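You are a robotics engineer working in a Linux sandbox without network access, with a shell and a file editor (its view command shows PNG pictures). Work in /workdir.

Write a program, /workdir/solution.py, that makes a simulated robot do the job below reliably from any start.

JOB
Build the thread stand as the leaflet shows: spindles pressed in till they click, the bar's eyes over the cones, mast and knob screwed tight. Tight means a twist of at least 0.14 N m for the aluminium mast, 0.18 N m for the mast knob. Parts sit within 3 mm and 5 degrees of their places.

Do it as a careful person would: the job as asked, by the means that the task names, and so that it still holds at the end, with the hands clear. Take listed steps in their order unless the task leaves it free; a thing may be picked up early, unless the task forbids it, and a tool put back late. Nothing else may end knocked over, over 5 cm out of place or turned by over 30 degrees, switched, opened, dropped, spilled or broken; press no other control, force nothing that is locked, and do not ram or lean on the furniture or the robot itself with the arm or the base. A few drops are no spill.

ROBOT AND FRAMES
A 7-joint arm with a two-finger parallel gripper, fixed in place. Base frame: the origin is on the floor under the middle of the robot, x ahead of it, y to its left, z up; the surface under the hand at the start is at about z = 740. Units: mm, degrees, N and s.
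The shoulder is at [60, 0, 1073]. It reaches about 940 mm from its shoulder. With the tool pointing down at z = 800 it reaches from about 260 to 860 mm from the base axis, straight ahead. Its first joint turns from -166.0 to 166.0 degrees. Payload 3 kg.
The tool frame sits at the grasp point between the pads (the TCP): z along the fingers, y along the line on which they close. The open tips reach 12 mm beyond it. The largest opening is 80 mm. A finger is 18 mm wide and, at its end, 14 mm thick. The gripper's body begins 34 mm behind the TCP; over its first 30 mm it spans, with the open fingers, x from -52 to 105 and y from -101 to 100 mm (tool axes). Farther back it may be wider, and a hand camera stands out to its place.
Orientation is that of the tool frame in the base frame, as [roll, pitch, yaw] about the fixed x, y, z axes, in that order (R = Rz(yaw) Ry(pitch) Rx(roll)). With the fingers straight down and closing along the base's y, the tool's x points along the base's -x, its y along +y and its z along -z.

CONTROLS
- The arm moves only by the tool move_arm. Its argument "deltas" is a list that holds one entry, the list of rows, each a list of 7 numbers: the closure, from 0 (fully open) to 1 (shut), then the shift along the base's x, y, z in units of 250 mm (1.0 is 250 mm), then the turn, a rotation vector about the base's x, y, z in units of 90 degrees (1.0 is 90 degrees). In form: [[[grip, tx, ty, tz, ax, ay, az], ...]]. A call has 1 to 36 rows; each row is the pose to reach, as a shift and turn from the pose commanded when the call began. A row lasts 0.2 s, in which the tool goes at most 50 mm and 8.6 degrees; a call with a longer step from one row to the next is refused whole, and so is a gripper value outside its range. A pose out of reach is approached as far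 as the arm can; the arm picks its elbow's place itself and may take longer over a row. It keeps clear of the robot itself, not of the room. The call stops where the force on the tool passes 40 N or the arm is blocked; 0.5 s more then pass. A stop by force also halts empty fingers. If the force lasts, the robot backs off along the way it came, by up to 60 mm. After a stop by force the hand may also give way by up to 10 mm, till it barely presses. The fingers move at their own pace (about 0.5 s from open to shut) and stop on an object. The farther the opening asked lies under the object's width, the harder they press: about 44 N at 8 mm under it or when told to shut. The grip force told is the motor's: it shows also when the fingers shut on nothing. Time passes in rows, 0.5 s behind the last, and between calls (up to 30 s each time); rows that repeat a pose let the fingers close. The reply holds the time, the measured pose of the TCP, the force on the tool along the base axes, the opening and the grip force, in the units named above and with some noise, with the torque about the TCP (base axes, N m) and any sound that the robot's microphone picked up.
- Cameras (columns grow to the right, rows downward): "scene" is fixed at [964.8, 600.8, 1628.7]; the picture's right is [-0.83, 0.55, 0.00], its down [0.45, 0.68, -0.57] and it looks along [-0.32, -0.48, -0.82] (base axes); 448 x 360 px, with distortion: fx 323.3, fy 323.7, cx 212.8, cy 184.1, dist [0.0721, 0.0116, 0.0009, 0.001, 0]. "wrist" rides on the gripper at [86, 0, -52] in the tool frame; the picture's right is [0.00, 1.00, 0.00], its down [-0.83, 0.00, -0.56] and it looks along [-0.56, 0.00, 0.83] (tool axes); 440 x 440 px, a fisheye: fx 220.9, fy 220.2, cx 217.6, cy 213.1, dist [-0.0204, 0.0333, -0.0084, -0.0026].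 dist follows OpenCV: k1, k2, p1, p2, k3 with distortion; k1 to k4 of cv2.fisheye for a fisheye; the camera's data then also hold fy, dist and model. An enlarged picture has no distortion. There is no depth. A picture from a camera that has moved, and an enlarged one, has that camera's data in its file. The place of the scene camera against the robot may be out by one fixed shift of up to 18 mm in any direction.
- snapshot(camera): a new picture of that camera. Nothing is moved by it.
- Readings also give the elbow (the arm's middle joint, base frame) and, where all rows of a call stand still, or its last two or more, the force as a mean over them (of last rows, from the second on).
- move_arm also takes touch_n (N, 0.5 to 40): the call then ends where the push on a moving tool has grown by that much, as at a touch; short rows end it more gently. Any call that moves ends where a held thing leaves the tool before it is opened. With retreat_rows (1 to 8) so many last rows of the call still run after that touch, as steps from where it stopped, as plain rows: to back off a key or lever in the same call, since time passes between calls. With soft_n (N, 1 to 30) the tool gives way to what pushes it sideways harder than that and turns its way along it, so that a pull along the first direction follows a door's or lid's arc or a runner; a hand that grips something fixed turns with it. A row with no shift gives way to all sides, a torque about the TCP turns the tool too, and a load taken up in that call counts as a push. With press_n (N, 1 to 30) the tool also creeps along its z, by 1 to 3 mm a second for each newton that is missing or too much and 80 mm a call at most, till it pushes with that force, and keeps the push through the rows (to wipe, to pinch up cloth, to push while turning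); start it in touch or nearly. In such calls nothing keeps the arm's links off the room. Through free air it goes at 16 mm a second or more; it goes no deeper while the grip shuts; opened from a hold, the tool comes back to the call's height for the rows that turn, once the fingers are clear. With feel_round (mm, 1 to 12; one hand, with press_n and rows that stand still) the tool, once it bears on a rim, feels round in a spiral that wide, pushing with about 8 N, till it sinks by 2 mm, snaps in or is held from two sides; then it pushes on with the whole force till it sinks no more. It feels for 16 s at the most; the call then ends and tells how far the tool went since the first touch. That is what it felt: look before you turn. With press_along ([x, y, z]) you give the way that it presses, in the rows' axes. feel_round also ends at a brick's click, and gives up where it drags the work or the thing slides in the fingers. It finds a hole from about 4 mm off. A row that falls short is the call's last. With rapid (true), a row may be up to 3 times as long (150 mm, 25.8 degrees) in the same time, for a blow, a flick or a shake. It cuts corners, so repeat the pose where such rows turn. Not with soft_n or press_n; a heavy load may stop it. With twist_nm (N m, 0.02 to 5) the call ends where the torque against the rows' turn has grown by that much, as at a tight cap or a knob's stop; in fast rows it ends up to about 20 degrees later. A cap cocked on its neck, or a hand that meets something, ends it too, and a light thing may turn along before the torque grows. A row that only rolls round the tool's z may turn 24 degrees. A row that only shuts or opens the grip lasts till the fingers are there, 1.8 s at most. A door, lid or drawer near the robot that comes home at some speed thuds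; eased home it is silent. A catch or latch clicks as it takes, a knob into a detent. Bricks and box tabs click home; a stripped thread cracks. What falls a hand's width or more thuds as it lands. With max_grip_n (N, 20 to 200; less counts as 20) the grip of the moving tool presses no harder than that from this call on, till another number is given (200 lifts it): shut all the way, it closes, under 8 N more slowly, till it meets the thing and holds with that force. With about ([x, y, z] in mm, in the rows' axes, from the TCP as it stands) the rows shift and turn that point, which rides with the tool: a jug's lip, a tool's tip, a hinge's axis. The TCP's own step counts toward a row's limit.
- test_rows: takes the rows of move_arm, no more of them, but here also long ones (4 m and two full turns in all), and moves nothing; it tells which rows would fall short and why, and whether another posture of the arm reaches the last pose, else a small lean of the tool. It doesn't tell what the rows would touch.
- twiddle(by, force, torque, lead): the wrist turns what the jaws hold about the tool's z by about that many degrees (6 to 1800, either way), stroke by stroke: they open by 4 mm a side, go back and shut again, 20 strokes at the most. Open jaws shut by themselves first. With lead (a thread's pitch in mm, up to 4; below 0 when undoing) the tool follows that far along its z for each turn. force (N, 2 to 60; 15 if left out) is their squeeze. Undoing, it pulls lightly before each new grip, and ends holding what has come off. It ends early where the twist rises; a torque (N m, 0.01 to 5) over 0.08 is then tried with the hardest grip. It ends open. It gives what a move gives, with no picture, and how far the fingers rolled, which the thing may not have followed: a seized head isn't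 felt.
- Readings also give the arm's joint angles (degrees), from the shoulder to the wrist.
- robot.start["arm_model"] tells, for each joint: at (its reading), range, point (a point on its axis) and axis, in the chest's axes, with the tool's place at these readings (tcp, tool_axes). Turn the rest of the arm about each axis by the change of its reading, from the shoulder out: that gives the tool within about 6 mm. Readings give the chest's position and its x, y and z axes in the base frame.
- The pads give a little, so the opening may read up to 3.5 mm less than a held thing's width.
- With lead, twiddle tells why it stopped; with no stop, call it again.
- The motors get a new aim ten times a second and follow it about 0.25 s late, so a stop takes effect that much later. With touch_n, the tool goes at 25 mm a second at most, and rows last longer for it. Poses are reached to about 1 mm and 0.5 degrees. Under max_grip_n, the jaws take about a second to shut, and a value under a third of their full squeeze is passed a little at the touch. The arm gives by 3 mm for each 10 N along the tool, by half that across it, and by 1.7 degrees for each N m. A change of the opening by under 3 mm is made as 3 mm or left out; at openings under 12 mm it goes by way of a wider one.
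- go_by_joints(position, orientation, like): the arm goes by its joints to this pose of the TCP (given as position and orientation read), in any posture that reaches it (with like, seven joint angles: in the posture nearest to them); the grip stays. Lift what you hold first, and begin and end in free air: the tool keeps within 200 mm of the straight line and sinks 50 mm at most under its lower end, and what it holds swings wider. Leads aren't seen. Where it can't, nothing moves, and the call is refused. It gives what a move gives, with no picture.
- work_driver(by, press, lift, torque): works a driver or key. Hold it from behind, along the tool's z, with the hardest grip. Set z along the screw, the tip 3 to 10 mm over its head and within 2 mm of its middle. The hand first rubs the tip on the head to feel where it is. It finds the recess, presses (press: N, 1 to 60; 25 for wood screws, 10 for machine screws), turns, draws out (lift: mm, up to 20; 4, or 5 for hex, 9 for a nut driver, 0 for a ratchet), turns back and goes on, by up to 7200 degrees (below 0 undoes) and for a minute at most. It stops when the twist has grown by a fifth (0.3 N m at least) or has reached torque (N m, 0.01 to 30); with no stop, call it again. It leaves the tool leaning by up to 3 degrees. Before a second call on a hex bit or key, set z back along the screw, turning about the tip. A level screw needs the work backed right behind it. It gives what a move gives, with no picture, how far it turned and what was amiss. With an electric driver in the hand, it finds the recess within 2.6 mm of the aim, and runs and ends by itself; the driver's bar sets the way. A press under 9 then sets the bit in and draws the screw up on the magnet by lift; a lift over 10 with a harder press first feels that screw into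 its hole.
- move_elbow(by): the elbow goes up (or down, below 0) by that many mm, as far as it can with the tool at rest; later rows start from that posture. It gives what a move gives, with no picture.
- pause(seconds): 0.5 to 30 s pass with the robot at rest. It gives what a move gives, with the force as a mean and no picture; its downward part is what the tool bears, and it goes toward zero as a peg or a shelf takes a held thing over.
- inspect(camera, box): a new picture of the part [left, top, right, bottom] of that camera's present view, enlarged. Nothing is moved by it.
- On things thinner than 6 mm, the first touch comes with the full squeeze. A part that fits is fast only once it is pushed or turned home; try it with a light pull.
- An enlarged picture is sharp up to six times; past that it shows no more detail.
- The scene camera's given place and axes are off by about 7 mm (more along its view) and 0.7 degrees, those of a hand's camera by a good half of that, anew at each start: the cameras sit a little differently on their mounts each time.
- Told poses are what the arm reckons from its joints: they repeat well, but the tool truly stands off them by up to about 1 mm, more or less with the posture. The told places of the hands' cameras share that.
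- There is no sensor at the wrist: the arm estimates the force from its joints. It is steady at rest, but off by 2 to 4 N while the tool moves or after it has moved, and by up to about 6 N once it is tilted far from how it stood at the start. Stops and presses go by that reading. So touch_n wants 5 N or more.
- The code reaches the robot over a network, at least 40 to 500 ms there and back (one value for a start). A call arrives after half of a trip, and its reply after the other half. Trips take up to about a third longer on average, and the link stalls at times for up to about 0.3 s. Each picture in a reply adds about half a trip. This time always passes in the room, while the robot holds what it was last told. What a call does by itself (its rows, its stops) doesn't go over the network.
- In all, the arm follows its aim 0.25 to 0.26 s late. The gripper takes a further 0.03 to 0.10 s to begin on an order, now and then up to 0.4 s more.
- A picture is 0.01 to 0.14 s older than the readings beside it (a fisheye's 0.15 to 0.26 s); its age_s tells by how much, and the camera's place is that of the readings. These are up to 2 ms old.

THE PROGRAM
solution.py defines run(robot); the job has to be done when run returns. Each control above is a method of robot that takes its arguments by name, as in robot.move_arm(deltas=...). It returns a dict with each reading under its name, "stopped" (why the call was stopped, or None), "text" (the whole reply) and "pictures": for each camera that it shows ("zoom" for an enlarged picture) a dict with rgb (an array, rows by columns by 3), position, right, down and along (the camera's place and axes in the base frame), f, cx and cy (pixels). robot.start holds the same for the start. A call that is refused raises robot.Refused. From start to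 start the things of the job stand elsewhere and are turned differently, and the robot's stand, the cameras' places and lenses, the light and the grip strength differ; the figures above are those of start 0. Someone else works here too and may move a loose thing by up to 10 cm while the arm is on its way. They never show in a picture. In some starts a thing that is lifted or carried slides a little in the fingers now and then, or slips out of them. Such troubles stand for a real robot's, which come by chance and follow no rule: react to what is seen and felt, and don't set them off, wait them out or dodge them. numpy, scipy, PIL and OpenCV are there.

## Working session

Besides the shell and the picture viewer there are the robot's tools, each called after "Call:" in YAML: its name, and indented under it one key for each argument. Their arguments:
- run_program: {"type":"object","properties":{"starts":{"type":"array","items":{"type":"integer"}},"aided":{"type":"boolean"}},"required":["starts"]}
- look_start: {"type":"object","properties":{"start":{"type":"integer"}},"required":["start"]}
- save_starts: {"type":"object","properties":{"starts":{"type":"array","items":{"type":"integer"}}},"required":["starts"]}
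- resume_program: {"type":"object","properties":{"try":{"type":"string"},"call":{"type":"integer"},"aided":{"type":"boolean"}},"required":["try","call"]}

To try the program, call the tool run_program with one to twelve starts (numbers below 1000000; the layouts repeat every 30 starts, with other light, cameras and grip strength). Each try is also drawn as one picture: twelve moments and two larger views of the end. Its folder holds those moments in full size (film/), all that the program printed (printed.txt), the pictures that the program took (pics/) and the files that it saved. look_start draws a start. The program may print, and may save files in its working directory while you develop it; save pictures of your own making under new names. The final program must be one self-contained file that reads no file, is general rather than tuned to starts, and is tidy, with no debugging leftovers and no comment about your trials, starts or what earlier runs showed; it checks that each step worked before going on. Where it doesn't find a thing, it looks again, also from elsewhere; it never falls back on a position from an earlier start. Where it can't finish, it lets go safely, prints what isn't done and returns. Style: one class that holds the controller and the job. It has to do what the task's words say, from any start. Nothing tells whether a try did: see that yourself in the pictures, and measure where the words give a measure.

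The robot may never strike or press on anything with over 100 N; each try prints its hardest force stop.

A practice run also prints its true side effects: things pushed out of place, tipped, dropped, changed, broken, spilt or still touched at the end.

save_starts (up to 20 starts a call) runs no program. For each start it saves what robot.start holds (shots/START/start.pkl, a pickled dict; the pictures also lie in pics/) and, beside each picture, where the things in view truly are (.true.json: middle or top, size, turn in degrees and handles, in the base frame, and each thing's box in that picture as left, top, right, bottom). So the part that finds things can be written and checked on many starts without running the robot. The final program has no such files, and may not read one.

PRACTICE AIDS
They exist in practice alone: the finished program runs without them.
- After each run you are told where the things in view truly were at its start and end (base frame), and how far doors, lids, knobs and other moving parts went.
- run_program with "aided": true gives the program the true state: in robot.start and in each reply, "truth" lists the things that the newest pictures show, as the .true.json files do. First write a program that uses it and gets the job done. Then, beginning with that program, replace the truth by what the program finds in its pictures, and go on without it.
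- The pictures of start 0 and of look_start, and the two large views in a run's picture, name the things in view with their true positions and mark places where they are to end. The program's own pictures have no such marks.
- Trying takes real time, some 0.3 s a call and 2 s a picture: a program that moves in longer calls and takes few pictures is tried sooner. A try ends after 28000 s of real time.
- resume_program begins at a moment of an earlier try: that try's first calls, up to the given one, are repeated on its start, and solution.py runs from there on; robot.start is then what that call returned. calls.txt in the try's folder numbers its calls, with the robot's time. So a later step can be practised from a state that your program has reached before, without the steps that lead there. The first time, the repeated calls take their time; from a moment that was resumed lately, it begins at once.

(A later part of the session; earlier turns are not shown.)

```bash
cd /workdir; cat src/a_head.py src/f_plan.py
```

```text
"""Builds the thread stand in the leaflet's order: spindles, mast, holders, cones, bar, knob.

Lengths are in mm, angles in degrees, poses are 4 x 4 matrices in the base frame. A thing's own
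frame has its origin in the middle of its underside and z pointing to its top.
"""
import functools
import itertools
from collections import namedtuple

import cv2
import numpy as np
from scipy.sparse.csgraph import dijkstra
from scipy.spatial.transform import Rotation

UP = np.array([0.0, 0.0, 1.0])
TABLE = 740.0
BOARD = 8.0

# The foot: its x runs from the red marks to the blue ones.
SOCKET_X, SOCKET_TOP = 58.0, 30.0
# Where parts are kept on their board, the rack. The other board is the tray.
ON_RACK = {'first spindle': (-70, 45, 8), 'second spindle': (-10, 45, 8), 'mast': (62, 45, 8), 'bar': (-25, -45, 16)}
# The rack's empty mast socket holds the knob on its rim, high enough for turning it over.
CRADLE = (62, 45, 26)

# Bodies for the collision checks: rounds are (x, y, z0, z1, r0, r1), boxes (x0, x1, y0, y1, z0, z1).
ROUNDS = {
    'spindle': [(0, 0, 0, 105, 6, 6)],
    'mast': [(0, 0, 0, 20, 9, 9), (0, 0, 20, 148, 6, 6), (0, 0, 148, 174, 12, 12), (0, 0, 174, 192, 3, 3)],
    'holder': [(0, 0, 0, 3, 28, 28), (0, 0, 3, 32, 17.3, 15)],
    'cone': [(0, 0, 0, 6, 21, 21), (0, 0, 6, 99, 27, 18.7), (0, 0, 99, 105, 11.5, 11.5)],
    'knob': [(0, 0, 0, 16, 15, 15)],
    'foot': [(-58, 0, 16, 30, 13, 13), (58, 0, 16, 30, 13, 13), (0, 0, 16, 22, 12, 12), (0, 0, 22, 35, 4, 4)],
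    'rack': [(-70, 45, 8, 23, 13, 13), (-10, 45, 8, 23, 13, 13), (62, 45, 8, 28, 15.5, 15.5)],
}
BOXES = {
    'foot': [(-100, 100, -47.5, 47.5, 0, 16)],
    'bar': [(-70, 70, -10, 10, 0, 8)],
    'tray': [(-100, 100, -85, 85, 0, 8)],
    'rack': [(-100, 100, -85, 85, 0, 8), (-68, -60, -63, -27, 8, 16), (10, 18, -63, -27, 8, 16)],
}
# The leaflet is a wedge: its printed face rises from y = 0 and leans back along +y.
LEAFLET_HALF, LEAFLET_LEAN, LEAFLET_TOP, LEAFLET_DEPTH = 210.0, 153.0, 265.0, 193.0

# The hand in the tool frame, and one finger from its pad's face outward.
HAND_BOXES = [(-20, 20, -101, 101, -55, -34), (-23, 23, -101, 101, -80, -55), (-26, 26, -101, 103, -112, -80),
              (-13, 13, 44, 103, -128, -112), (-38, 38, -88, -20, -148, -111), (-52, -30, -17, 17, -84, -47),
              (76, 108, -12, 12, -84, -51), (26, 52, -5, 5, -100, -80), (52, 78, -5, 5, -89, -69)]
HAND_ROUNDS = [(0, 0, -160, -111, 45, 45), (0, 0, -111, -94, 32, 32)]
FINGER_BOXES = [(-9, 9, 0, 14, -7, 12), (-10, 10, 8, 21, -17, -7), (-11, 11, 11, 27, -34, -17)]
# About how far the hand moves for a degree of each joint.
JOINT_LEVERS = np.array([16.0, 16, 10, 10, 5, 5, 5])
CAMERA_AT = np.array([86.0, 0.0, -52.0])
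CAMERA_ALONG = np.array([-0.5629, 0.0, 0.8265])

# Colours as ranges of log(red / green), log(blue / green) and log(brightness / the picture's median).
COLOURS = {
    'red': (0.45, 9, -0.5, 0.4, -9, 9), 'blue': (-9, 0.1, 0.3, 9, -9, 9), 'yellow': (-0.1, 0.33, -9, -0.55, -9, 9),
    'orange': (0.37, 1.1, -9, -0.55, -9, 9), 'wood': (-0.02, 0.45, -1.0, -0.08, -0.6, 9),
    'white': (-0.06, 0.17, -0.2, 0.12, -0.05, 9), 'iron': (-0.03, 0.4, -0.3, 0.25, -9, 0.1),
    'metal': (-0.2, 0.3, -0.5, 0.2, -9, 9), 'mat': (-0.4, -0.02, -0.35, 0.1, -9, 9),
}
# What shows of a turned part: rings (z, r), flanks (z0, r0, z1, r1) and belts of colour (z, r, colour).
TURNED = {
    'spindle': ([(105, 5), (104, 6), (1, 6)], [(2, 6, 103, 6)], [(z, 6, 'wood') for z in (25, 50, 75, 100)]),
    'mast': ([(191.3, 2), (174, 12), (151, 12), (18, 9), (0, 9)],
             [(1, 9, 17, 9), (22, 6, 146, 6), (151, 12, 173, 12), (176, 3, 189, 3)],
             [(60, 6, 'metal'), (120, 6, 'metal'), (160, 12, 'metal')]),
    'holder': ([(31.1, 6.5), (32, 13.5), (3, 28), (0.5, 28), (0, 6.5)], [(4, 17.3, 30, 15)],
               [(32, 11, 'white'), (3, 23, 'white'), (0, 20, 'white'), (18, 16, 'white')]),
    'cone': ([(105, 11.5), (105, 10), (98.5, 17.5), (96, 18.7), (7.7, 26.9), (0, 20.8)],
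             [(9, 26.9, 95, 18.8), (100, 11.8, 105, 11.5)],
             [(15, 26.4, None), (40, 24, None), (65, 22, None), (90, 19.6, None)]),
    'knob': ([(16, 12.1), (12, 14.7), (0, 14.7), (0, 3)], [(1, 14.9, 11, 14.9)],
             [(16, 8, 'orange'), (6, 15, 'orange'), (0, 10, 'orange')]),
}
# How a thing may rest, as (tilt of its z, height of its middle), and the slack of its pose about that.
RESTS = {
    'spindle': [(0, 52.5), (90, 6)], 'mast': [(0, 96), (89, 11)], 'holder': [(0, 16), (115, 19), (180, 16)],
    'cone': [(0, 52.5), (95, 22.5), (180, 52.5)], 'knob': [(0, 8), (90, 15), (180, 8)], 'bar': [(0, 4), (90, 10)],
    'foot': [(0, 17.5)], 'tray': [(0, 4)], 'leaflet': [(0, LEAFLET_TOP / 2)],
}
# Let go at this lean, the squat parts rock back upright.
RIGHTING = {'holder': [(40, 30.5)], 'knob': [(40, 16)]}
FOUND, SEEN_IN_HAND = 0.27, 0.12
FLAT_SLACK = np.array([5.0, 5, 0, 0, 0, 3])
FREE_SLACK = np.array([4.0, 4, 4, 8, 8, 8])
HELD_SLACK = np.array([0.15, 0.4, 0.5, 0.1, 0.4, 0.1])
FLANK_WEIGHT = np.array([1, 0.15])
SLIDES = np.arange(-7.5, 26, 0.75)
SWINGS = 7 * np.sinh(np.arange(-70, 71) * 0.04)

# The steps in the leaflet's order, each with the place of its part on the foot.
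SEATS = {
    'first spindle': (-SOCKET_X, 0, 16), 'second spindle': (SOCKET_X, 0, 16), 'mast': (0, 0, 22),
    'first holder': (-SOCKET_X, 0, 30), 'second holder': (SOCKET_X, 0, 30),
    'red cone': (-SOCKET_X, 0, 33), 'blue cone': (SOCKET_X, 0, 33), 'bar': (0, 0, 197), 'knob': (0, 0, 205),
}
# How a part is handled: the points (x, z) to take it at; then, as heights over its seat, where it enters,
# where it is surely in and where the hand stops; last, the play of the fit.
Handling = namedtuple('Handling', 'points entry inside low play')
HANDLING = {
    'spindle': Handling([(0, 85), (0, 78), (0, 55), (8, 64), (10.5, 64), (10.5, 80), (10.5, 96)], 14, 7, 1.3, 1.8),
    'mast': Handling([(0, 168), (0, 160), (3.5, 112), (5.5, 112), (4.5, 130), (4.5, 90)], 13, 8.5, 5, 1.4),
    'holder': Handling([(0, 28), (0, 32), (0, 22), (0, 12)], 91, 75, 37, 1.8),
    'cone': Handling([(0, 86), (0, 77), (0, 62), (0, 46), (0, 30), (0, 17)], 88, 15, 0, 3.5),
    'bar': Handling([(0, 13.5), (0, 15), (24, 13.5), (-24, 13.5), (48, 14), (-48, 14), (68, 15.5), (-68, 15.5)], 17, 9, 0, 1.1),
    'knob': Handling([(0, 15), (0, 17.5), (0, 10), (0, 1), (0, -2)], 9, 7.9, 6.5, 1.1),
}
# A part's pose in the tool frame when it was gripped, and the way down in that frame.
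Pick = namedtuple('Pick', 'in_hand down')
GRIP_TILTS = (0, 6, 12, 24, 36, 48, 60, 75, 90, 115, 135, 155)
BAR_ROLLS = (0, 8, -8, 15, -15)
# The twist that counts as tight (N m), the thread's pitch and its length.
Thread = namedtuple('Thread', 'tight pitch length')
THREADS = {'mast': Thread(0.14, 1.25, 5.0), 'knob': Thread(0.18, 1.0, 6.0)}
FIRM_TWIST, MOST_TWIST = 0.31, 0.5
HOVER = 25.0


def unit(v):
    v = np.asarray(v, float)
    return v / (np.linalg.norm(v, axis=-1, keepdims=True) + 1e-12)


def turn(vector):
    """Rotation matrices for rotation vectors in degrees."""
    vector = np.asarray(vector, float)
    return Rotation.from_rotvec(vector.reshape(-1, 3), degrees=True).as_matrix().reshape(vector.shape + (3,))


def turn_vector(matrix):
    return Rotation.from_matrix(matrix.reshape(-1, 3, 3)).as_rotvec(degrees=True).reshape(matrix.shape[:-1])


def pose(place=(0, 0, 0), axes=np.eye(3)):
    place, axes = np.asarray(place, float), np.asarray(axes, float)
    out = np.zeros(np.broadcast_shapes(place.shape[:-1], axes.shape[:-2]) + (4, 4))
    out[..., :3, :3], out[..., :3, 3], out[..., 3, 3] = axes, place, 1.0
    return out


def shifted(poses, by):
    return pose(poses[..., :3, 3] + by, poses[..., :3, :3])


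def on_table(where):
    return shifted(where, (TABLE - where[2, 3]) * UP)


def apply(poses, points):
    return np.asarray(points, float) @ np.swapaxes(poses[..., :3, :3], -1, -2) + poses[..., None, :3, 3]


def yawed(yaw):
    return turn(np.multiply.outer(yaw, UP))


def tool_axes(yaw, tilt=0.0):
    """The tool pointing down with its x at this yaw, then tilted so that the camera's side rises."""
    return yawed(yaw) @ turn(np.multiply.outer(tilt, [0.0, -1.0, 0.0])) @ np.diag([1.0, -1.0, -1.0])


def swing(start, end):
    """The shortest rotation vector that takes one direction to another."""
    across = np.cross(start, end)
    angle = np.degrees(np.arctan2(np.linalg.norm(across, axis=-1), np.sum(start * end, axis=-1)))
    return unit(across) * angle[..., None]


def angle_between(a, b):
    return np.degrees(np.arccos(np.clip(np.sum(unit(a) * unit(b), axis=-1), -1, 1)))


def between(a, b, part):
    """Poses that lie these parts of the way from a to b."""
    part = np.asarray(part, float)[..., None]
    return pose(a[:3, 3] + part * (b - a)[:3, 3], turn(part * turn_vector(b[:3, :3] @ a[:3, :3].T)) @ a[:3, :3])


def near(a, b, distance, angle):
    return (np.linalg.norm(a[:3, 3] - b[:3, 3]) < distance
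            and np.linalg.norm(turn_vector(a[:3, :3] @ b[:3, :3].T)) < angle)


def skin(boxes=(), rounds=(), gap=8.0):
    """Points on the surface of these bodies."""
    def spread(a, b):
        return np.linspace(a, b, max(2, int(np.ceil(abs(b - a) / gap)) + 1))
    points = []
    for box in boxes:
        grid = np.array(list(itertools.product(*(spread(*box[i:i + 2]) for i in (0, 2, 4)))))
        points.append(grid[(np.isclose(grid, box[0::2]) | np.isclose(grid, box[1::2])).any(axis=1)])
    for x, y, z0, z1, r0, r1 in rounds:
        around = np.linspace(0, 2 * np.pi, max(8, int(2 * np.pi * r0 / gap)), endpoint=False)
        for z in spread(z0, z1):
            r = np.interp(z, (z0, z1), (r0, r1))
            points.append(np.c_[x + r * np.cos(around), y + r * np.sin(around), np.full(len(around), z)])
    return np.vstack(points)


def grouped(points, splits=6):
    """The points halved again and again into groups of near ones."""
    groups = np.resize(points, (1, -(-len(points) // 2 ** splits) * 2 ** splits, 3))
    for _ in range(splits):
        widest = np.ptp(groups, axis=1).argmax(axis=1)
        order = np.argsort(groups[np.arange(len(groups)), :, widest], axis=1)
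        groups = np.take_along_axis(groups, order[..., None], axis=1).reshape(2 * len(groups), -1, 3)
    return groups


def distance_to(kind, points):
    """Signed distance from points in a thing's own frame to its body."""
    def outside(*gaps):
        return np.sqrt(sum(np.maximum(g, 0) ** 2 for g in gaps)) + np.minimum(np.maximum.reduce(gaps), 0)
    x, y, z = np.moveaxis(points, -1, 0)
    if kind == 'leaflet':
        face = (z * LEAFLET_LEAN - y * LEAFLET_TOP) / np.hypot(LEAFLET_LEAN, LEAFLET_TOP)
        return outside(np.abs(x) - LEAFLET_HALF, np.maximum.reduce([face, z - LEAFLET_TOP, y - LEAFLET_DEPTH])) - 4
    gaps = [outside(np.maximum(x0 - x, x - x1), np.maximum(y0 - y, y - y1), np.maximum(z0 - z, z - z1))
            for x0, x1, y0, y1, z0, z1 in BOXES.get(kind, ())]
    gaps += [outside(np.hypot(x - cx, y - cy) - np.interp(z, (z0, z1), (r0, r1)), np.maximum(z0 - z, z - z1))
             for cx, cy, z0, z1, r0, r1 in ROUNDS.get(kind, ())]
    return np.minimum.reduce(gaps)


def ring(x, y, z, radius, count=16):
    around = np.linspace(0, 2 * np.pi, count, endpoint=False)
    cos, sin, zero = np.cos(around), np.sin(around), np.zeros(count)
    return np.c_[x + radius * cos, y + radius * sin, z + zero, -sin, cos, zero]


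def stroke(start, end, gap=6.0):
    """Points and directions along a straight edge."""
    way = np.subtract(end, start)
    count = max(2, int(np.linalg.norm(way) / gap))
    return np.c_[start + np.outer((np.arange(count) + 0.5) / count, way), np.tile(unit(way), (count, 1))]


def oblong(x, y, z, half_x, half_y, gap=6.0, corner=0.0):
    edges = [stroke((x - half_x + corner, y + s * half_y, z), (x + half_x - corner, y + s * half_y, z), gap) for s in (-1, 1)]
    edges += [stroke((x + s * half_x, y - half_y + corner, z), (x + s * half_x, y + half_y - corner, z), gap) for s in (-1, 1)]
    return np.vstack(edges)


def flat_look(kind):
    """The edges (points and directions) and the colour spots of a thing that is not turned."""
    def spots(xs, ys, z, colour):
        return [((x, y, z), colour) for x in xs for y in ys]
    if kind == 'foot':
        edges = [oblong(x, y, 16, 14, 4, 3.0) for x in (-SOCKET_X, SOCKET_X) for y in (-36, 36)]
        edges += [oblong(0, 0, 13, 100, 47.5, 9.0, 27)]
        edges += [ring(x, 0, SOCKET_TOP, r, 12) for x in (-SOCKET_X, SOCKET_X) for r in (13, 6.5)]
        colours = spots((-66, -50), (-36, 36), 16, 'red') + spots((50, 66), (-36, 36), 16, 'blue')
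        colours += spots((-85, -28, 28, 85), (-18, 18), 16, 'iron')
    elif kind == 'bar':
        holes = [(0, 3.5)] + [(x, r) for x in (-SOCKET_X, SOCKET_X) for r in (4, 6)]
        edges = [oblong(0, 0, z, 70, 10, 4.0) for z in (0, 8)] + [ring(x, 0, z, r, 12) for z in (0, 8) for x, r in holes]
        colours = [spot for ys, z in (((-4, 4), 0), ((-4, 4), 8), ((-10, 10), 4))
                   for spot in spots((-45, -30, -15, 15, 30, 45), ys, z, 'yellow')]
    elif kind == 'leaflet':
        corners = [[(x, 0, 1), (x, LEAFLET_LEAN, LEAFLET_TOP)] for x in (-LEAFLET_HALF, LEAFLET_HALF)]
        edges = [stroke(*side, 10.0) for side in corners] + [stroke(*side, 10.0) for side in zip(*corners)]
        colours = [spot for part in (0.03, 0.25, 0.5, 0.75, 0.97) for spot in
                   spots((-200, -140, -60, 60, 140, 200), [part * LEAFLET_LEAN], part * LEAFLET_TOP, 'white')]
    else:
        edges = [oblong(0, 0, BOARD, 100, 85, 9.0)]
        colours = spots((-90, -35, 30, 90), (-76, -10, 20, 76), BOARD, 'wood')
    return np.vstack(edges), colours


def turned_look(kind, eye):
    """The same for a turned part, seen from an eye in the plane of its x and z."""
    rings, flanks, belts = TURNED[kind]
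    edges = [ring(0, 0, z, r, int(12 + r)) for z, r in rings]
    for z0, r0, z1, r1 in flanks:
        cos = np.clip((r0 + (r1 - r0) / (z1 - z0) * (eye[2] - z0)) / eye[0], -1, 1)
        for sin in np.sqrt(1 - cos ** 2) * np.array([-1, 1]):
            edge = stroke((r0 * cos, r0 * sin, z0), (r1 * cos, r1 * sin, z1), 4.0)
            edges.append(edge * (1, 1, 1, *[sin != 0] * 3))
    return np.vstack(edges), [(point[:3], colour) for z, r, colour in belts for point in ring(0, 0, z, r, 7)]


def bearing_of(vector):
    return np.degrees(np.arctan2(vector[..., 1], vector[..., 0]))


def kind_of(name):
    return name.split()[-1]


class Setback(Exception):
    """A step did not work as planned; it may be tried again."""

    # ------------------------------------------------------------------ choosing grips

    def seat(self, name):
        return self.things['foot'] @ pose(SEATS[name])

    def world_at(self, name):
        """The things as they will stand when a part's turn has come."""
        earlier = itertools.takewhile(lambda other: other != name, SEATS)
        return {**self.things, **{other: self.seat(other) for other in earlier}}

    def best_tool(self, name, where, in_hand, rise, things):
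        """The best tool pose for holding a part at a pose, to be reached straight down from `rise` mm higher.

        Gives its merit and the pose, or None.
        """
        yaws = np.arange(0, 360, 5.0 if kind_of(name) in TURNED else 180.0)
        tools = where @ pose(axes=yawed(yaws)) @ np.linalg.inv(in_hand)
        tools = tools[tools[:, 2, 2] < 0.05]
        opening, merit = self.opening_for(name, in_hand), np.zeros(len(tools))
        if name in things:
            things = {**things, name: where}
        for height in (0, 6, *np.linspace(0, rise, 2 + int(rise / 30))[1:]):
            if not len(tools):
                return None
            raised = shifted(tools, UP * height)
            joints, room = self.postures(raised) if height in (0, rise) else (None, np.full(len(tools), 20))
            gap = self.clearance(raised, joints, opening, things=things, cap=10.0)
            merit = merit + (gap + np.minimum(room, 20) / 4) * (1 if height in (0, 6) else 1 / (1 + int(rise / 30)))
            if height == 0:
                merit -= np.abs(joints[:, 6] - self.joints[6]) / 120
            good = (gap > (1.2 if height == 0 else 2.5)) & (room > 5)
            tools, merit = tools[good], merit[good]
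        return (merit.max(), tools[merit.argmax()]) if len(tools) else None

    @staticmethod
    def holds(name):
        """The ways to have a part in the hand, the straight ones first, as (merit, its pose in the tool frame).

        From the side, the mast is only taken square by its shaft, which the pads' groove then keeps in line.
        """
        points, rolls = HANDLING[kind_of(name)].points, BAR_ROLLS if name == 'bar' else (0,)
        for roll, tilt, (rank, (x, z)), side in itertools.product(rolls, GRIP_TILTS, enumerate(points), (1.0, -1.0)):
            suits = {'bar': tilt < (70 if abs(x) > 40 else 40), 'mast': tilt == 90 if x else tilt < 40}.get(name, tilt > 40 or not x)
            if suits and (tilt or side > 0):
                tool = pose((0, 0, 4), turn([float(roll), 0, 0])) @ pose((-side * x, 0, z - 4), tool_axes(0.0, side * tilt))
                yield -2 * rank - tilt / 6 - 6 * (tilt > 0) - abs(roll), np.linalg.inv(tool)

    def grips(self, name, where, things, holds=None):
        """The ways to pick a part up, as (merit, tool pose, the part in the hand). A spindle's ends are alike."""
        ways = [where]
        if kind_of(name) == 'spindle' and abs(where[2, 2]) < 0.7:
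            ways.append(where @ pose(2 * self.middle(name), turn([180.0, 0, 0])))
        for (merit, in_hand), way in itertools.product(self.holds(name) if holds is None else holds, ways):
            if abs(angle_between(in_hand[:3, 2], -UP) - angle_between(way[:3, 2], UP)) < 70:
                best = self.best_tool(name, way, in_hand, 2 * HOVER, things)
                if best:
                    yield best[0] + merit, best[1], in_hand

    def seat_tool(self, name, in_hand, things):
        """The best tool pose for taking a part down to its seat, with its merit."""
        handling = HANDLING[kind_of(name)]
        rise = handling.entry - handling.low + HOVER
        return self.best_tool(name, shifted(self.seat(name), UP * handling.low), in_hand, rise, things)

    def direct_grip(self, name, where, things):
        """The best grip that serves both to pick a part up and to seat it, or None."""
        options = []
        for merit, tool, in_hand in self.grips(name, where, things):
            at_seat = self.seat_tool(name, in_hand, things)
            if at_seat:
                options.append((merit + at_seat[0], tool, in_hand))
                if len(options) >= 8 or options[-1][0] > 72:
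                    break
        return max(options, key=lambda option: option[0], default=None)

    @staticmethod
    def room_at(places, things):
        """The distance from places to the nearest of these (name, pose) things, up to 130 mm."""
        gaps = [distance_to(kind_of(name), apply(np.linalg.inv(where), places)) for name, where in things]
        return np.min(gaps, axis=0, initial=130.0)

    def free_poses(self, name):
        """Poses at which a part could be put down, clear of all else: upright and near ones first."""
        kind, things = kind_of(name), self.world_at(name)
        grid = np.array(list(itertools.product(np.arange(-800, 800, 25.0), repeat=2)))
        places = np.c_[grid, np.full(len(grid), TABLE)][np.abs(np.hypot(*grid.T) - 630) < 150]
        places = places[self.colour_share(self.overviews, places, list(COLOURS).index('mat'), 35.0) > 0.8]
        if 'tray' in things:
            places = np.vstack([places, apply(things['tray'], [(x, y, BOARD) for x in (-50, 0, 50) for y in (-35, 0, 35)])])
        others = [item for item in (*things.items(), *self.things.items()) if item[0] not in (name, 'tray')]
        room = self.room_at(places + 10 * UP, others)
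        merit = room - 0.15 * np.linalg.norm(places - self.centre(name), axis=1)
        chosen = []
        for i in np.argsort(-merit):
            if len(chosen) < 8 and room[i] > 65 and all(np.linalg.norm(places[i] - other) > 60 for other in chosen):
                chosen.append(places[i])
        rests = RESTS[kind][kind in ('spindle', 'mast'):1 + (kind in TURNED)] + RIGHTING.get(kind, [])
        for tilt, height in sorted(rests):
            cradles = apply(things['rack'], [CRADLE]) if kind == 'knob' and tilt == 90 and 'rack' in things else ()
            for place in (*cradles, *chosen):
                for yaw in (0,) if kind in TURNED and tilt == 0 else (180, 135, 225, 90, 270, 45, 315, 0):
                    axes = yawed(bearing_of(place) + yaw) @ turn([0.0, tilt, 0])
                    yield pose(place + height * UP - axes @ self.middle(name), axes)

    def settled(self, name, where):
        """The pose that a part comes to when it is let go on a level surface."""
        if kind_of(name) not in RIGHTING or not 20 < angle_between(where[:3, 2], UP) < 50:
            return where
        radius, ahead = self.bounds(kind_of(name))[1][0], unit(where[:3, 2] * (1, 1, 0))
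        rim = where[:3, 3] + radius * unit(np.cross(np.cross(UP, ahead), where[:3, 2]) * -1)
        return pose(rim - radius * ahead)

    def parkings(self, name, in_hands):
        """Where a part may come to rest, each with the first of these grips that gets it there and the tool's pose."""
        for where in self.free_poses(name):
            bests = ((index, self.best_tool(name, where, in_hand, 2 * HOVER, self.around()))
                     for index, in_hand in enumerate(in_hands))
            yield from itertools.islice(((self.settled(name, where), index, best[1]) for index, best in bests if best), 1)

    def best_grips(self, name, where):
        """The best way to pick a part up for each of its tilts in the hand."""
        grips = sorted(self.grips(name, where, self.things), key=lambda grip: -grip[0])
        tilts = [tuple(np.round(in_hand[:3, 2], 2)) for _, _, in_hand in grips]
        return [grip for index, grip in enumerate(grips) if tilts[:index].count(tilts[index]) < 2]

    def parking(self, name, in_hands):
        """Where to put a part so that it can be seated from there, or else after one more move.

        Gives the index of the grip and the tool's pose, or None.
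        """
        things = self.world_at(name)
        seating = [hold for hold in self.holds(name) if self.seat_tool(name, hold[1], things)]
        reached = []
        for where, *parking in self.parkings(name, in_hands):
            if any(self.grips(name, where, things, seating)):
                return parking
            reached.append((where, parking))
        for where, parking in reached[:4]:
            onward = self.parkings(name, [in_hand for _, _, in_hand in self.best_grips(name, where)])
            if any(any(self.grips(name, then, things, seating)) for then, _, _ in onward):
                return parking
        return reached[0][1] if reached and self.held else None

    def shoves(self, name):
        """Strokes of the shut fingers that push a part toward more room, the best first.

        Each is the first and the last tool pose, and where the part is expected after it.
        """
        centre, body = self.centre(name), apply(self.things[name], self.skin_of(name))
        others = {other: where for other, where in self.things.items() if other != name}
        tip = body[:, 2].min() + (0.7 if name == 'bar' else 0.3) * np.ptp(body[:, 2])
        axes = tool_axes(*np.array(list(itertools.product(np.arange(0, 360, 15.0), (0.0, 24, -24, 45, 60)))).T)
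        tips = pose(-12 * axes[:, :, 2] + 9 * np.abs(axes[:, 2, :1]) * UP, axes)
        on_edge = name == 'bar' and self.things[name][2, 2] < 0.7

        def merit(way):
            ahead = centre + np.outer((45, 90, 180), way)
            room = self.room_at(ahead + 25 * UP, others.items()) - np.maximum(np.abs(np.hypot(*ahead.T[:2]) - 620) - 120, 0)
            return room.mean() + 300 * on_edge * abs(way @ self.things[name][:3, 2])
        for push, way in itertools.product((15, 40) if on_edge else (40, 80), sorted(ring(0, 0, 0, 1, 24)[:, :3], key=merit)[::-1]):
            gaps = [self.room_at(body + far * way, others.items()).min() for far in range(0, push + 10, 10)]
            lane = body[np.abs((body - centre) @ np.cross(UP, way)) < 12]
            touch = np.r_[centre[:2], tip] + way * ((lane - centre) @ way).min()
            stations = [shifted(tips, touch + far * way) for far in (-24, push / 2 - 10, push - 10)]
            spare = np.full(len(tips), 99.0 if min(gaps) > min(gaps[0], 0) - 2 else -1.0)
            for (tools, things), height in itertools.product(zip(stations, (self.things, others, others)), (0, 15, 2 * HOVER)):
                good = spare > 0
                if good.any():
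                    raised = shifted(tools[good], height * UP)
                    joints, room = self.postures(raised)
                    gap = self.clearance(raised, joints, 0.0, things=things) - (5 if height else 2)
                    spare[good] = np.minimum(spare[good], np.minimum(gap, room - 5))
            if spare.max() > 0:
                yield stations[0][spare.argmax()], stations[-1][spare.argmax()], shifted(self.things[name], push * way)
```

```bash
cd /workdir; cat src/g_handle.py src/h_job.py src/z_run.py
```

```text
    # ------------------------------------------------------------------ handling parts

    def rise(self, height):
        self.follow(self.line(self.aim, shifted(self.aim, height * UP), step=15.0))

    def comes_loose(self):
        """Lifts the gripped part out of where it is. If it is fast or bears something else, lets go of it."""
        start, name = self.aim, self.held
        on_stand = np.hypot(*(self.things[name] - self.seat(name))[:2, 3]) < 12
        height = 2 * HOVER + on_stand * HANDLING[kind_of(name)].entry
        stopped = self.slide(shifted(start, height * UP), step=5.0, touch_n=12)
        if not self.holding():
            raise Setback(f'the {name} has slipped out')
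        if stopped:
            self.slide(start, step=2.0, touch_n=12)
            self.let_go()
        return not stopped

    def pick_up(self, name, tool, in_hand, views):
        self.take(name, tool, in_hand, views)
        if not self.comes_loose():
            raise Setback(f'the {name} does not come loose')

    def holding(self):
        return self.held is not None and self.opening > 4

    def take(self, name, tool, in_hand, views=()):
        """Comes straight down on a part and grips it. With the views it was measured in, it looks once more."""
        self.set_opening(self.opening_for(name, in_hand))
        self.travel(shifted(tool, 2 * HOVER * UP))
        self.lift_elbow()
        if views:
            planned, before = tool, self.things[name]
            seen = self.refine(name, [*views, self.picture_of(name)])
            tool = self.things[name] @ np.linalg.inv(before) @ tool
            if not seen or not near(planned, tool, 4, 10):
                raise Setback(f'the {name} has been moved')
        self.slide(shifted(tool, 1.6 * HOVER * UP))
        self.slide(tool, step=5.0, touch_n=10)
        if not near(self.tool, tool, 2.5, 2):
            raise Setback(f'the fingers met something at the {name}')
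        self.set_opening(0)
        if not -7 < self.opening - self.width_in(name, in_hand) < 4:
            raise Setback(f'the {name} is not in the fingers')
        miss = (np.linalg.inv(self.tool) @ tool)[:3, 3]
        self.held, self.in_hand = name, shifted(in_hand, miss * (1, 0, 1))
        self.picked, self.misses = Pick(self.in_hand, -self.tool[2, :3]), 0

    def let_go(self, height=2 * HOVER):
        name, self.held = self.held, None
        self.set_opening(self.opening_for(name, self.in_hand))
        self.rise(height)

    def held_pose(self, name, looks, swings):
        """Where a part shows in the hand, and its score. It may have slid along the pads or turned between them."""
        tool, pads, views = self.tool, pose((0, 0, 3)), [views[-1] for views in looks]

        def fitted(in_hand, slack, reach):
            return np.linalg.inv(tool) @ self.fit(name, tool @ in_hand, views, slack, tool @ pads, reach)

        def merits(in_hands, blur):
            support, length = self.held_support(name, in_hands, looks, blur)
            return support @ FLANK_WEIGHT / outline, 0.5 * support[:, 1] / (length[:, 1] + 0.05)
        roll = 10.0 if abs(self.picked.in_hand[2, 1]) > 0.05 else 0.2
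        gripped = fitted(self.picked.in_hand, np.array([0, 0.8, 0, roll, 0, 0]), 2.0)
        downs = unit(np.array([-tool[2, :3], self.picked.down]) * (1, 0, 1))
        downs = downs[:1 + (angle_between(*downs) > 20)]
        down, slides, swings = (grid.ravel() for grid in np.meshgrid(range(len(downs)), SLIDES, swings))
        poses = self.nudged(name, gripped, np.c_[slides[:, None] * downs[down], np.outer(swings, (0, 1, 0))], pads)
        doubt = 0.005 * np.log1p(np.abs(slides)) + 0.01 * np.log1p(np.abs(swings)) + 0.04 * (swings != 0)
        outline = (self.held_support(name, poses[swings == 0], looks, 0.7)[1] @ FLANK_WEIGHT).max()
        merit = np.concatenate([sum(merits(some, 0.7)) for some in np.array_split(poses, 9)]) - doubt
        bests = list({np.argmax(merit - (np.abs(swings) > limit)) for limit in (0, 5, 20, 90)})
        fits = np.array([fitted(poses[best], HELD_SLACK, 1.5) for best in bests])
        scores, flanks = merits(fits, 0.5)
        best = np.argmax(scores + flanks - doubt[bests])
        return fits[best], scores[best] - doubt[bests[best]]

    def look_at_load(self):
        if not self.holding():
            raise Setback(f'the {self.held} has slipped out')
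        views = [self.close_up(self.tool[:3, 3], 80)]
        if np.ptp(self.bounds(kind_of(self.held)), axis=0).max() > 60:
            views.append(self.close_up(apply(self.things[self.held], [(0, 0, 10)])[0], 220 if self.held == 'bar' else 90))
        return views

    def likely_swings(self):
        """How the held part may have turned between the pads, as sets of angles to try one after the other.

        One that hangs in balance and has touched nothing is expected to slide at most. The mast's shaft lies fast
        in the pads' groove.
        """
        in_hand, down = self.picked
        if self.held == 'mast' and abs(in_hand[0, 2]) > 0.9:
            return [[0.0]]
        lever = np.cross(apply(in_hand, [self.middle(self.held)])[0] - (0, 0, 3), down)[1]
        steady = abs(lever) < 8 and angle_between(-self.tool[2, :3], down) < 20 and not self.misses
        return [[0.0], SWINGS] if steady else [SWINGS]

    def check_hold(self):
        """Looks at the held part. What seems to be a shift is looked at again from higher up, before another background."""
        name, looks, trials = self.held, [[view] for view in self.look_at_load()], self.likely_swings()
        in_hand, score = self.held_pose(name, looks, trials[0])
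        if score > SEEN_IN_HAND and near(in_hand, self.in_hand, 1.3, 2):
            return
        self.rise(HOVER)
        looks = [views + [view] for views, view in zip(looks, self.look_at_load())]
        for swings in trials:
            in_hand, score = self.held_pose(name, looks, swings)
            if score > SEEN_IN_HAND:
                if not near(in_hand, self.in_hand, 1.3, 2):
                    self.in_hand = in_hand
                return

    def foot_in_place(self):
        """Sees whether the foot stands where it did, if enough of it shows from here."""
        view, before = self.close_up(self.centre('foot'), 230), self.things['foot']
        shown = self.edge_matches('foot', before, view, 1.0)
        if not shown or len(shown[0]) < 0.3 * len(flat_look('foot')[0]):
            return True
        return self.refine('foot', [view]) and near(self.things['foot'], before, 2, 1.5)

    def bring(self, name):
        """Carries the held part over its seat. Gives the tool's pose for taking it down there."""
        handling, located = HANDLING[kind_of(name)], False
        for _ in range(5):
            best = self.seat_tool(name, self.in_hand, self.around())
            if best is None:
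                self.put_aside()
                raise Setback(f'the {name} needs another grip')
            on_foot = np.linalg.inv(self.things['foot']) @ best[1] @ self.in_hand
            self.travel(shifted(best[1], (handling.entry - handling.low + HOVER) * UP))
            self.lift_elbow()
            if not located and not self.foot_in_place():
                located = bool(self.locate('foot'))
                continue
            self.check_hold()
            goal = self.things['foot'] @ on_foot @ np.linalg.inv(self.in_hand)
            if near(goal, best[1], 4, 4):
                return goal
        raise Setback(f'the {name} does not keep still in the hand')

    def clicked(self):
        return 'snap' in self.heard or 'click' in self.heard

    def lower(self, name, goal):
        """Takes the held part down into its fit. After two misses it also tries round about."""
        spindle, handling = kind_of(name) == 'spindle', HANDLING[kind_of(name)]
        depth = handling.entry - handling.low
        asides = [np.zeros(3), *ring(0, 0, 0, handling.play, 6)[:, :3], *ring(0, 0, 0, 1.9 * handling.play, 9)[:, :3]]

        def height():
            return self.tool[2, 3] - goal[2, 3] + handling.low
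        for aside in asides if self.misses > 1 else asides[:1]:
            above = shifted(goal, aside + (depth + 6) * UP)
            self.follow(self.line(self.aim, above, step=15.0))
            self.slide(shifted(goal, aside - 4 * UP), step=2.0 if depth < 20 else 3.5, touch_n=10)
            beside = (spindle or name in THREADS) and height() < handling.low - 2.5
            if spindle and self.holding() and handling.inside < height() < handling.entry + (-1 if aside.any() else 5):
                self.call('move_arm', deltas=[[[self.closure] + [0.0] * 6] * 4], press_n=14, feel_round=4,
                          press_along=[0, 0, -1])
            if not self.holding():
                raise Setback(f'the {name} has slipped out')
            if height() < handling.inside and not beside or spindle and self.clicked():
                return
            self.rise(max(0, above[2, 3] - self.aim[2, 3]))
            if beside:
                break
        self.misses += 1
        raise Setback(f'the {name} does not go into its place')

    def grip_in_line(self, name, lean):
        """Has a part that stands in its fit in the fingers, with the tool within `lean` degrees of its axis."""
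        if self.held:
            if angle_between(self.tool[:3, 2], -UP) < lean and np.hypot(*(self.tool - self.seat(name))[:2, 3]) < 1.2 * lean:
                return
            self.let_go()
        self.things[name] = shifted(self.seat(name), (self.things[name] - self.seat(name))[2, 3] * UP)
        straight = [(merit, in_hand) for merit, in_hand in self.holds(name) if angle_between(in_hand[:3, 2], -UP) < lean]
        for _, tool, in_hand in self.grips(name, self.things[name], self.things, straight):
            return self.take(name, tool, in_hand)
        raise Setback(f'the {name} cannot be taken from above')

    def push_down(self):
        """Pushes down in short steps till a click, a firm force or a slip, and eases off again."""
        lowest = self.tool[2, 3] - 5
        for _ in range(10):
            if not self.clicked() and self.tool[2, 3] > lowest and self.reading['force'][2] < 30:
                self.slide(shifted(self.aim, -3 * UP), step=1.5, touch_n=20)
        self.slide(self.tool)

    def press_home(self, name):
        """Presses a spindle that stands in its socket in till it clicks; if it slips in the grip, with the fingertips.

        Without a click, a pull tells whether it is fast.
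        """
        if not self.clicked():
            self.grip_in_line(name, 15.0)
            self.push_down()
        self.let_go()
        if self.clicked():
            return
        self.set_opening(0)
        top = apply(self.seat(name), [2 * self.middle(name)])[0]
        self.slide(pose(top - 12 * self.aim[:3, 2], self.aim[:3, :3]), step=2.0, touch_n=8)
        self.push_down()
        self.rise(HOVER)
        if not self.clicked():
            self.grip_in_line(name, 15.0)
            if self.comes_loose():
                self.misses += 1
                raise Setback(f'the {name} has not clicked')

    def roll(self, angle):
        """Turns the tool about its z. Tells whether a high twist has stopped it."""
        return 'torque' in (self.slide(self.aim @ pose(axes=yawed(angle)), twist_nm=MOST_TWIST) or '')

    def last_turn(self, name):
        """Turns a thread's head on in short strokes till it has twice borne a firm twist. Gives the lesser of the two.

        The wrist's reading drifts while the arm moves, so the twist is read as what goes when the fingers open.
        """
        self.roll(min(0.0, 30 - self.joints[6]))
        twists = [0.0, 0.0]
        for _ in range(12):
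            if sorted(twists)[-2] > FIRM_TWIST:
                break
            self.set_opening(0)
            stopped, loaded = self.roll(6.0), np.array(self.reading['wrist_torque'])
            self.set_opening(self.opening_for(name, self.in_hand))
            twists.append(MOST_TWIST if stopped else (self.reading['wrist_torque'] - loaded) @ self.tool[:3, 2])
        return sorted(twists)[-2]

    def twiddle(self, name, by):
        """Turns a part on along its thread with a light grip. Tells whether the twist rose."""
        self.held, thread = None, THREADS[name]
        return bool(self.call('twiddle', by=by, force=20, torque=thread.tight + 0.07, lead=thread.pitch)['stopped'])

    def screw_near(self, name):
        """Runs a part down its thread, but leaves most of the last turn."""
        self.grip_in_line(name, 2.5)
        seat, thread = self.seat(name), THREADS[name]
        turns = min((self.things[name] - seat)[2, 3], thread.length) / thread.pitch - 0.7
        for _ in range(3 if turns > 0.5 else 0):
            if self.twiddle(name, 360 * turns / 3):
                break
        self.held, self.things[name] = None, shifted(seat, UP)
        self.set_opening(self.opening_for(name, self.in_hand))
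        self.rise(2 * HOVER)

    def screw_tight(self, name):
        """Runs a part down to the end of its thread, then tightens it."""
        self.grip_in_line(name, 2.5)
        lowest, enough, twist = self.tool[2, 3] - THREADS[name].length - 3, THREADS[name].tight + 0.03, 0.0
        for count in range(6):
            if twist < enough and self.tool[2, 3] > lowest:
                twist = self.last_turn(name) if self.twiddle(name, 1800) or count > 1 else 0.0
        self.rise(2 * HOVER)
        if twist < enough:
            raise Setback(f'the {name} has not come tight')

    def swing_bar(self, angle):
        """Takes the bar by an end and turns it about the mast."""
        seat = self.seat('bar')
        arc = seat @ pose(axes=yawed(np.linspace(0, angle, 2 + int(abs(angle) / 3)))) @ np.linalg.inv(seat)
        others = {name: where for name, where in self.things.items() if name != 'bar'}
        ends = [(merit, in_hand) for merit, in_hand in self.holds('bar') if abs(in_hand[0, 3]) > 30]
        for _, tool, in_hand in self.grips('bar', self.things['bar'], self.things, ends):
            joints, room = self.postures(arc @ tool)
            if (room.min() > 5 and np.ptp(joints[:, 6]) < 180
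                    and self.clearance(arc @ tool, joints, self.opening_for('bar', in_hand), things=others).min() > 1):
                self.take('bar', tool, in_hand)
                self.run_rows(arc[1:] @ self.aim, touch_n=10)
                return self.let_go()
        raise Setback('the bar cannot be turned')

    def put_aside(self):
        """Puts the held part down at a free place, from where it can be taken and seated."""
        parking = self.parking(self.held, [self.in_hand])
        if parking is None:
            raise Setback(f'there is no place for the {self.held}')
        self.put_down(parking[1])

    def put_down(self, tool):
        name, where = self.held, tool @ self.in_hand
        self.travel(shifted(tool, HOVER * UP))
        self.check_hold()
        tool = where @ np.linalg.inv(self.in_hand)
        self.follow(self.line(self.aim, shifted(tool, 12 * UP), step=15.0))
        self.slide(shifted(tool, -3 * UP), step=2.0, touch_n=8)
        self.let_go()
        self.things[name] = self.settled(name, self.things[name])

    def set_aside(self, name, views):
        """Moves a part to a better place, if it can be picked up. Tells whether it did."""
        grips = self.best_grips(name, self.things[name])
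        parking = grips and self.parking(name, [in_hand for _, _, in_hand in grips])
        if parking:
            self.pick_up(name, *grips[parking[0]][1:], views)
            self.put_down(parking[1])
        return bool(parking)

    def shove(self, name):
        """Pushes a part with the fingertips, if possible to where it can be gripped; a bar on its edge tips over.

        Tells whether it could push.
        """
        strokes = list(self.shoves(name))
        if not strokes:
            return False
        start, end, where = next((each for each in strokes if any(self.grips(name, each[2], self.things))), strokes[0])
        self.set_opening(0)
        self.travel(shifted(start, 2 * HOVER * UP))
        self.lift_elbow()
        if not self.slide(start, step=5.0, touch_n=8):
            self.slide(end, step=4.0, touch_n=8)
            self.slide(between(self.aim, start, 0.15), step=4.0)
            self.things[name] = where
        self.rise(2 * HOVER)
        return True

    def in_the_way(self, name):
        """A loose part that keeps the hand from this one, or None."""
        def apart(other):
            return np.linalg.norm(self.centre(other) - self.centre(name))

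        def grips_without(gone):
            return len(list(self.grips(name, self.things[name], {key: self.things[key] for key in self.things.keys() - gone})))
        others = [other for other in SEATS if other in self.things and other not in (name, *self.built) and apart(other) < 220]
        others.sort(key=lambda other: (kind_of(other) in ('spindle', 'mast'), apart(other)))
        now = grips_without(())
        for gone in itertools.chain(itertools.combinations(others, 1), itertools.combinations(others, 2)):
            if grips_without(gone) > now:
                return gone[0]
        return None

    def choose_grip(self, name, views):
        """A grip that will seat the part at its turn, and the views in which it was last measured.

        Where there is none, the part is moved first, or else what is in the way.
        """
        for _ in range(5):
            things = self.world_at(name)
            grip = self.direct_grip(name, self.things[name], things)
            if grip:
                return *grip[1:], views
            if not any(self.seat_tool(name, in_hand, things) for _, in_hand in self.holds(name)):
                raise Setback(f'the place of the {name} is out of reach')
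            if not self.set_aside(name, views):
                other = self.in_the_way(name)
                if not (other and self.set_aside(other, self.locate(other)) or self.shove(name)):
                    break
            views = self.locate(name)
        raise Setback(f'the {name} cannot be gripped')

    # ------------------------------------------------------------------ the job

    def off_seat(self, name):
        """Looks at a part on the stand. Gives its distance from its seat, its lean, and for the bar how far it is askew."""
        built, self.built = self.built, [other for other in self.built if other != name]
        self.things[name] = self.seat(name)
        try:
            if not self.measure(name):
                raise Setback(f'the {name} is not seen in its place')
        finally:
            self.built = built
        miss = np.linalg.inv(self.seat(name)) @ self.things[name]
        return (np.linalg.norm(apply(miss, [self.middle(name)]) - self.middle(name)), angle_between(miss[:3, 2], UP),
                ((bearing_of(miss[:3, 0]) + 90) % 180 - 90) * (name == 'bar'))

    def sits(self, name):
        distance, lean, askew = self.off_seat(name)
        return distance < 2.8 and max(lean, abs(askew)) < 3.5

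    def straighten_bar(self):
        """Sets the bar's eyes over the cones. Once the knob is tight, the bar can no longer be turned."""
        for _ in range(4):
            askew = self.off_seat('bar')[2]
            if abs(askew) < 2:
                return
            self.swing_bar(-askew)
        raise Setback('the bar stays askew')

    def entered(self, name):
        """Whether a part that has to be pressed or screwed home already stands in its fit."""
        miss = np.linalg.inv(self.seat(name)) @ self.things[name]
        return (np.hypot(*miss[:2, 3]) < 6 and angle_between(miss[:3, 2], UP) < 10
                and -4 < miss[2, 3] < HANDLING[kind_of(name)].entry and (name in THREADS or 'spindle' in name))

    def mount(self, name):
        """One step of the leaflet."""
        kind, self.heard = kind_of(name), ''
        if self.held != name:
            if self.held:
                self.put_aside()
            views = self.locate(name)
            if not self.entered(name):
                self.pick_up(name, *self.choose_grip(name, views))
        elif self.misses == 2:
            self.locate('foot')
        if self.held:
            self.lower(name, self.bring(name))
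        if kind == 'spindle':
            return self.press_home(name)
        if name == 'knob':
            self.screw_near(name)
            self.straighten_bar()
        if name in THREADS:
            self.screw_tight(name)
        else:
            self.let_go(HANDLING[kind].entry - HANDLING[kind].low + HOVER)
        if not self.sits(name):
            raise Setback(f'the {name} does not sit in its place')

    def prepare(self):
        self.survey()
        self.calibrate()

    def make_ready(self, name):
        """Moves a part now if the half-built stand would leave no way to take it to its seat."""
        if self.held:
            self.put_aside()
        if name in self.things and not self.direct_grip(name, self.things[name], self.world_at(name)):
            self.choose_grip(name, self.locate(name))

    def recover(self):
        """Gets the hand free after a setback. A part that is still held stays in it."""
        if self.held and not self.holding():
            del self.things[self.held]
            self.held = None
        if not self.held and self.opening < 60:
            self.set_opening(self.opening + 10)
        if self.clearance(self.tool[None], load=self.load_points())[0] < 15 and self.floor == TABLE:
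            self.slide(shifted(self.aim, 2 * HOVER * UP), step=5.0, touch_n=20)

    def attempt(self, step, *arguments, tries=6):
        """Runs a step, and again after each setback. Tells whether it worked."""
        for _ in range(tries):
            try:
                step(*arguments)
                return True
            except (Setback, self.robot.Refused) as setback:
                print(f'Setback: {setback}.')
                self.recover()
        return False

    def finish(self):
        """Sees that the bar has stayed straight, and takes the hand clear."""
        if self.held:
            self.put_aside()
        if 'bar' in self.built and not self.sits('bar'):
            self.built.remove('bar')
        self.overview(bearing_of(self.centre('foot')))

    def run(self):
        if self.attempt(self.prepare):
            for name in SEATS:
                self.attempt(self.make_ready, name, tries=2)
            for name in SEATS:
                if not self.attempt(self.mount, name):
                    break
                self.built.append(name)
                self.move_built()
            self.attempt(self.finish, tries=2)
        left = [name for name in SEATS if name not in self.built]
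        print('Not done: ' + ', '.join(left) + '.' if left else 'The thread stand is built.')


def run(robot):
    ThreadStandBuilder(robot).run()
```

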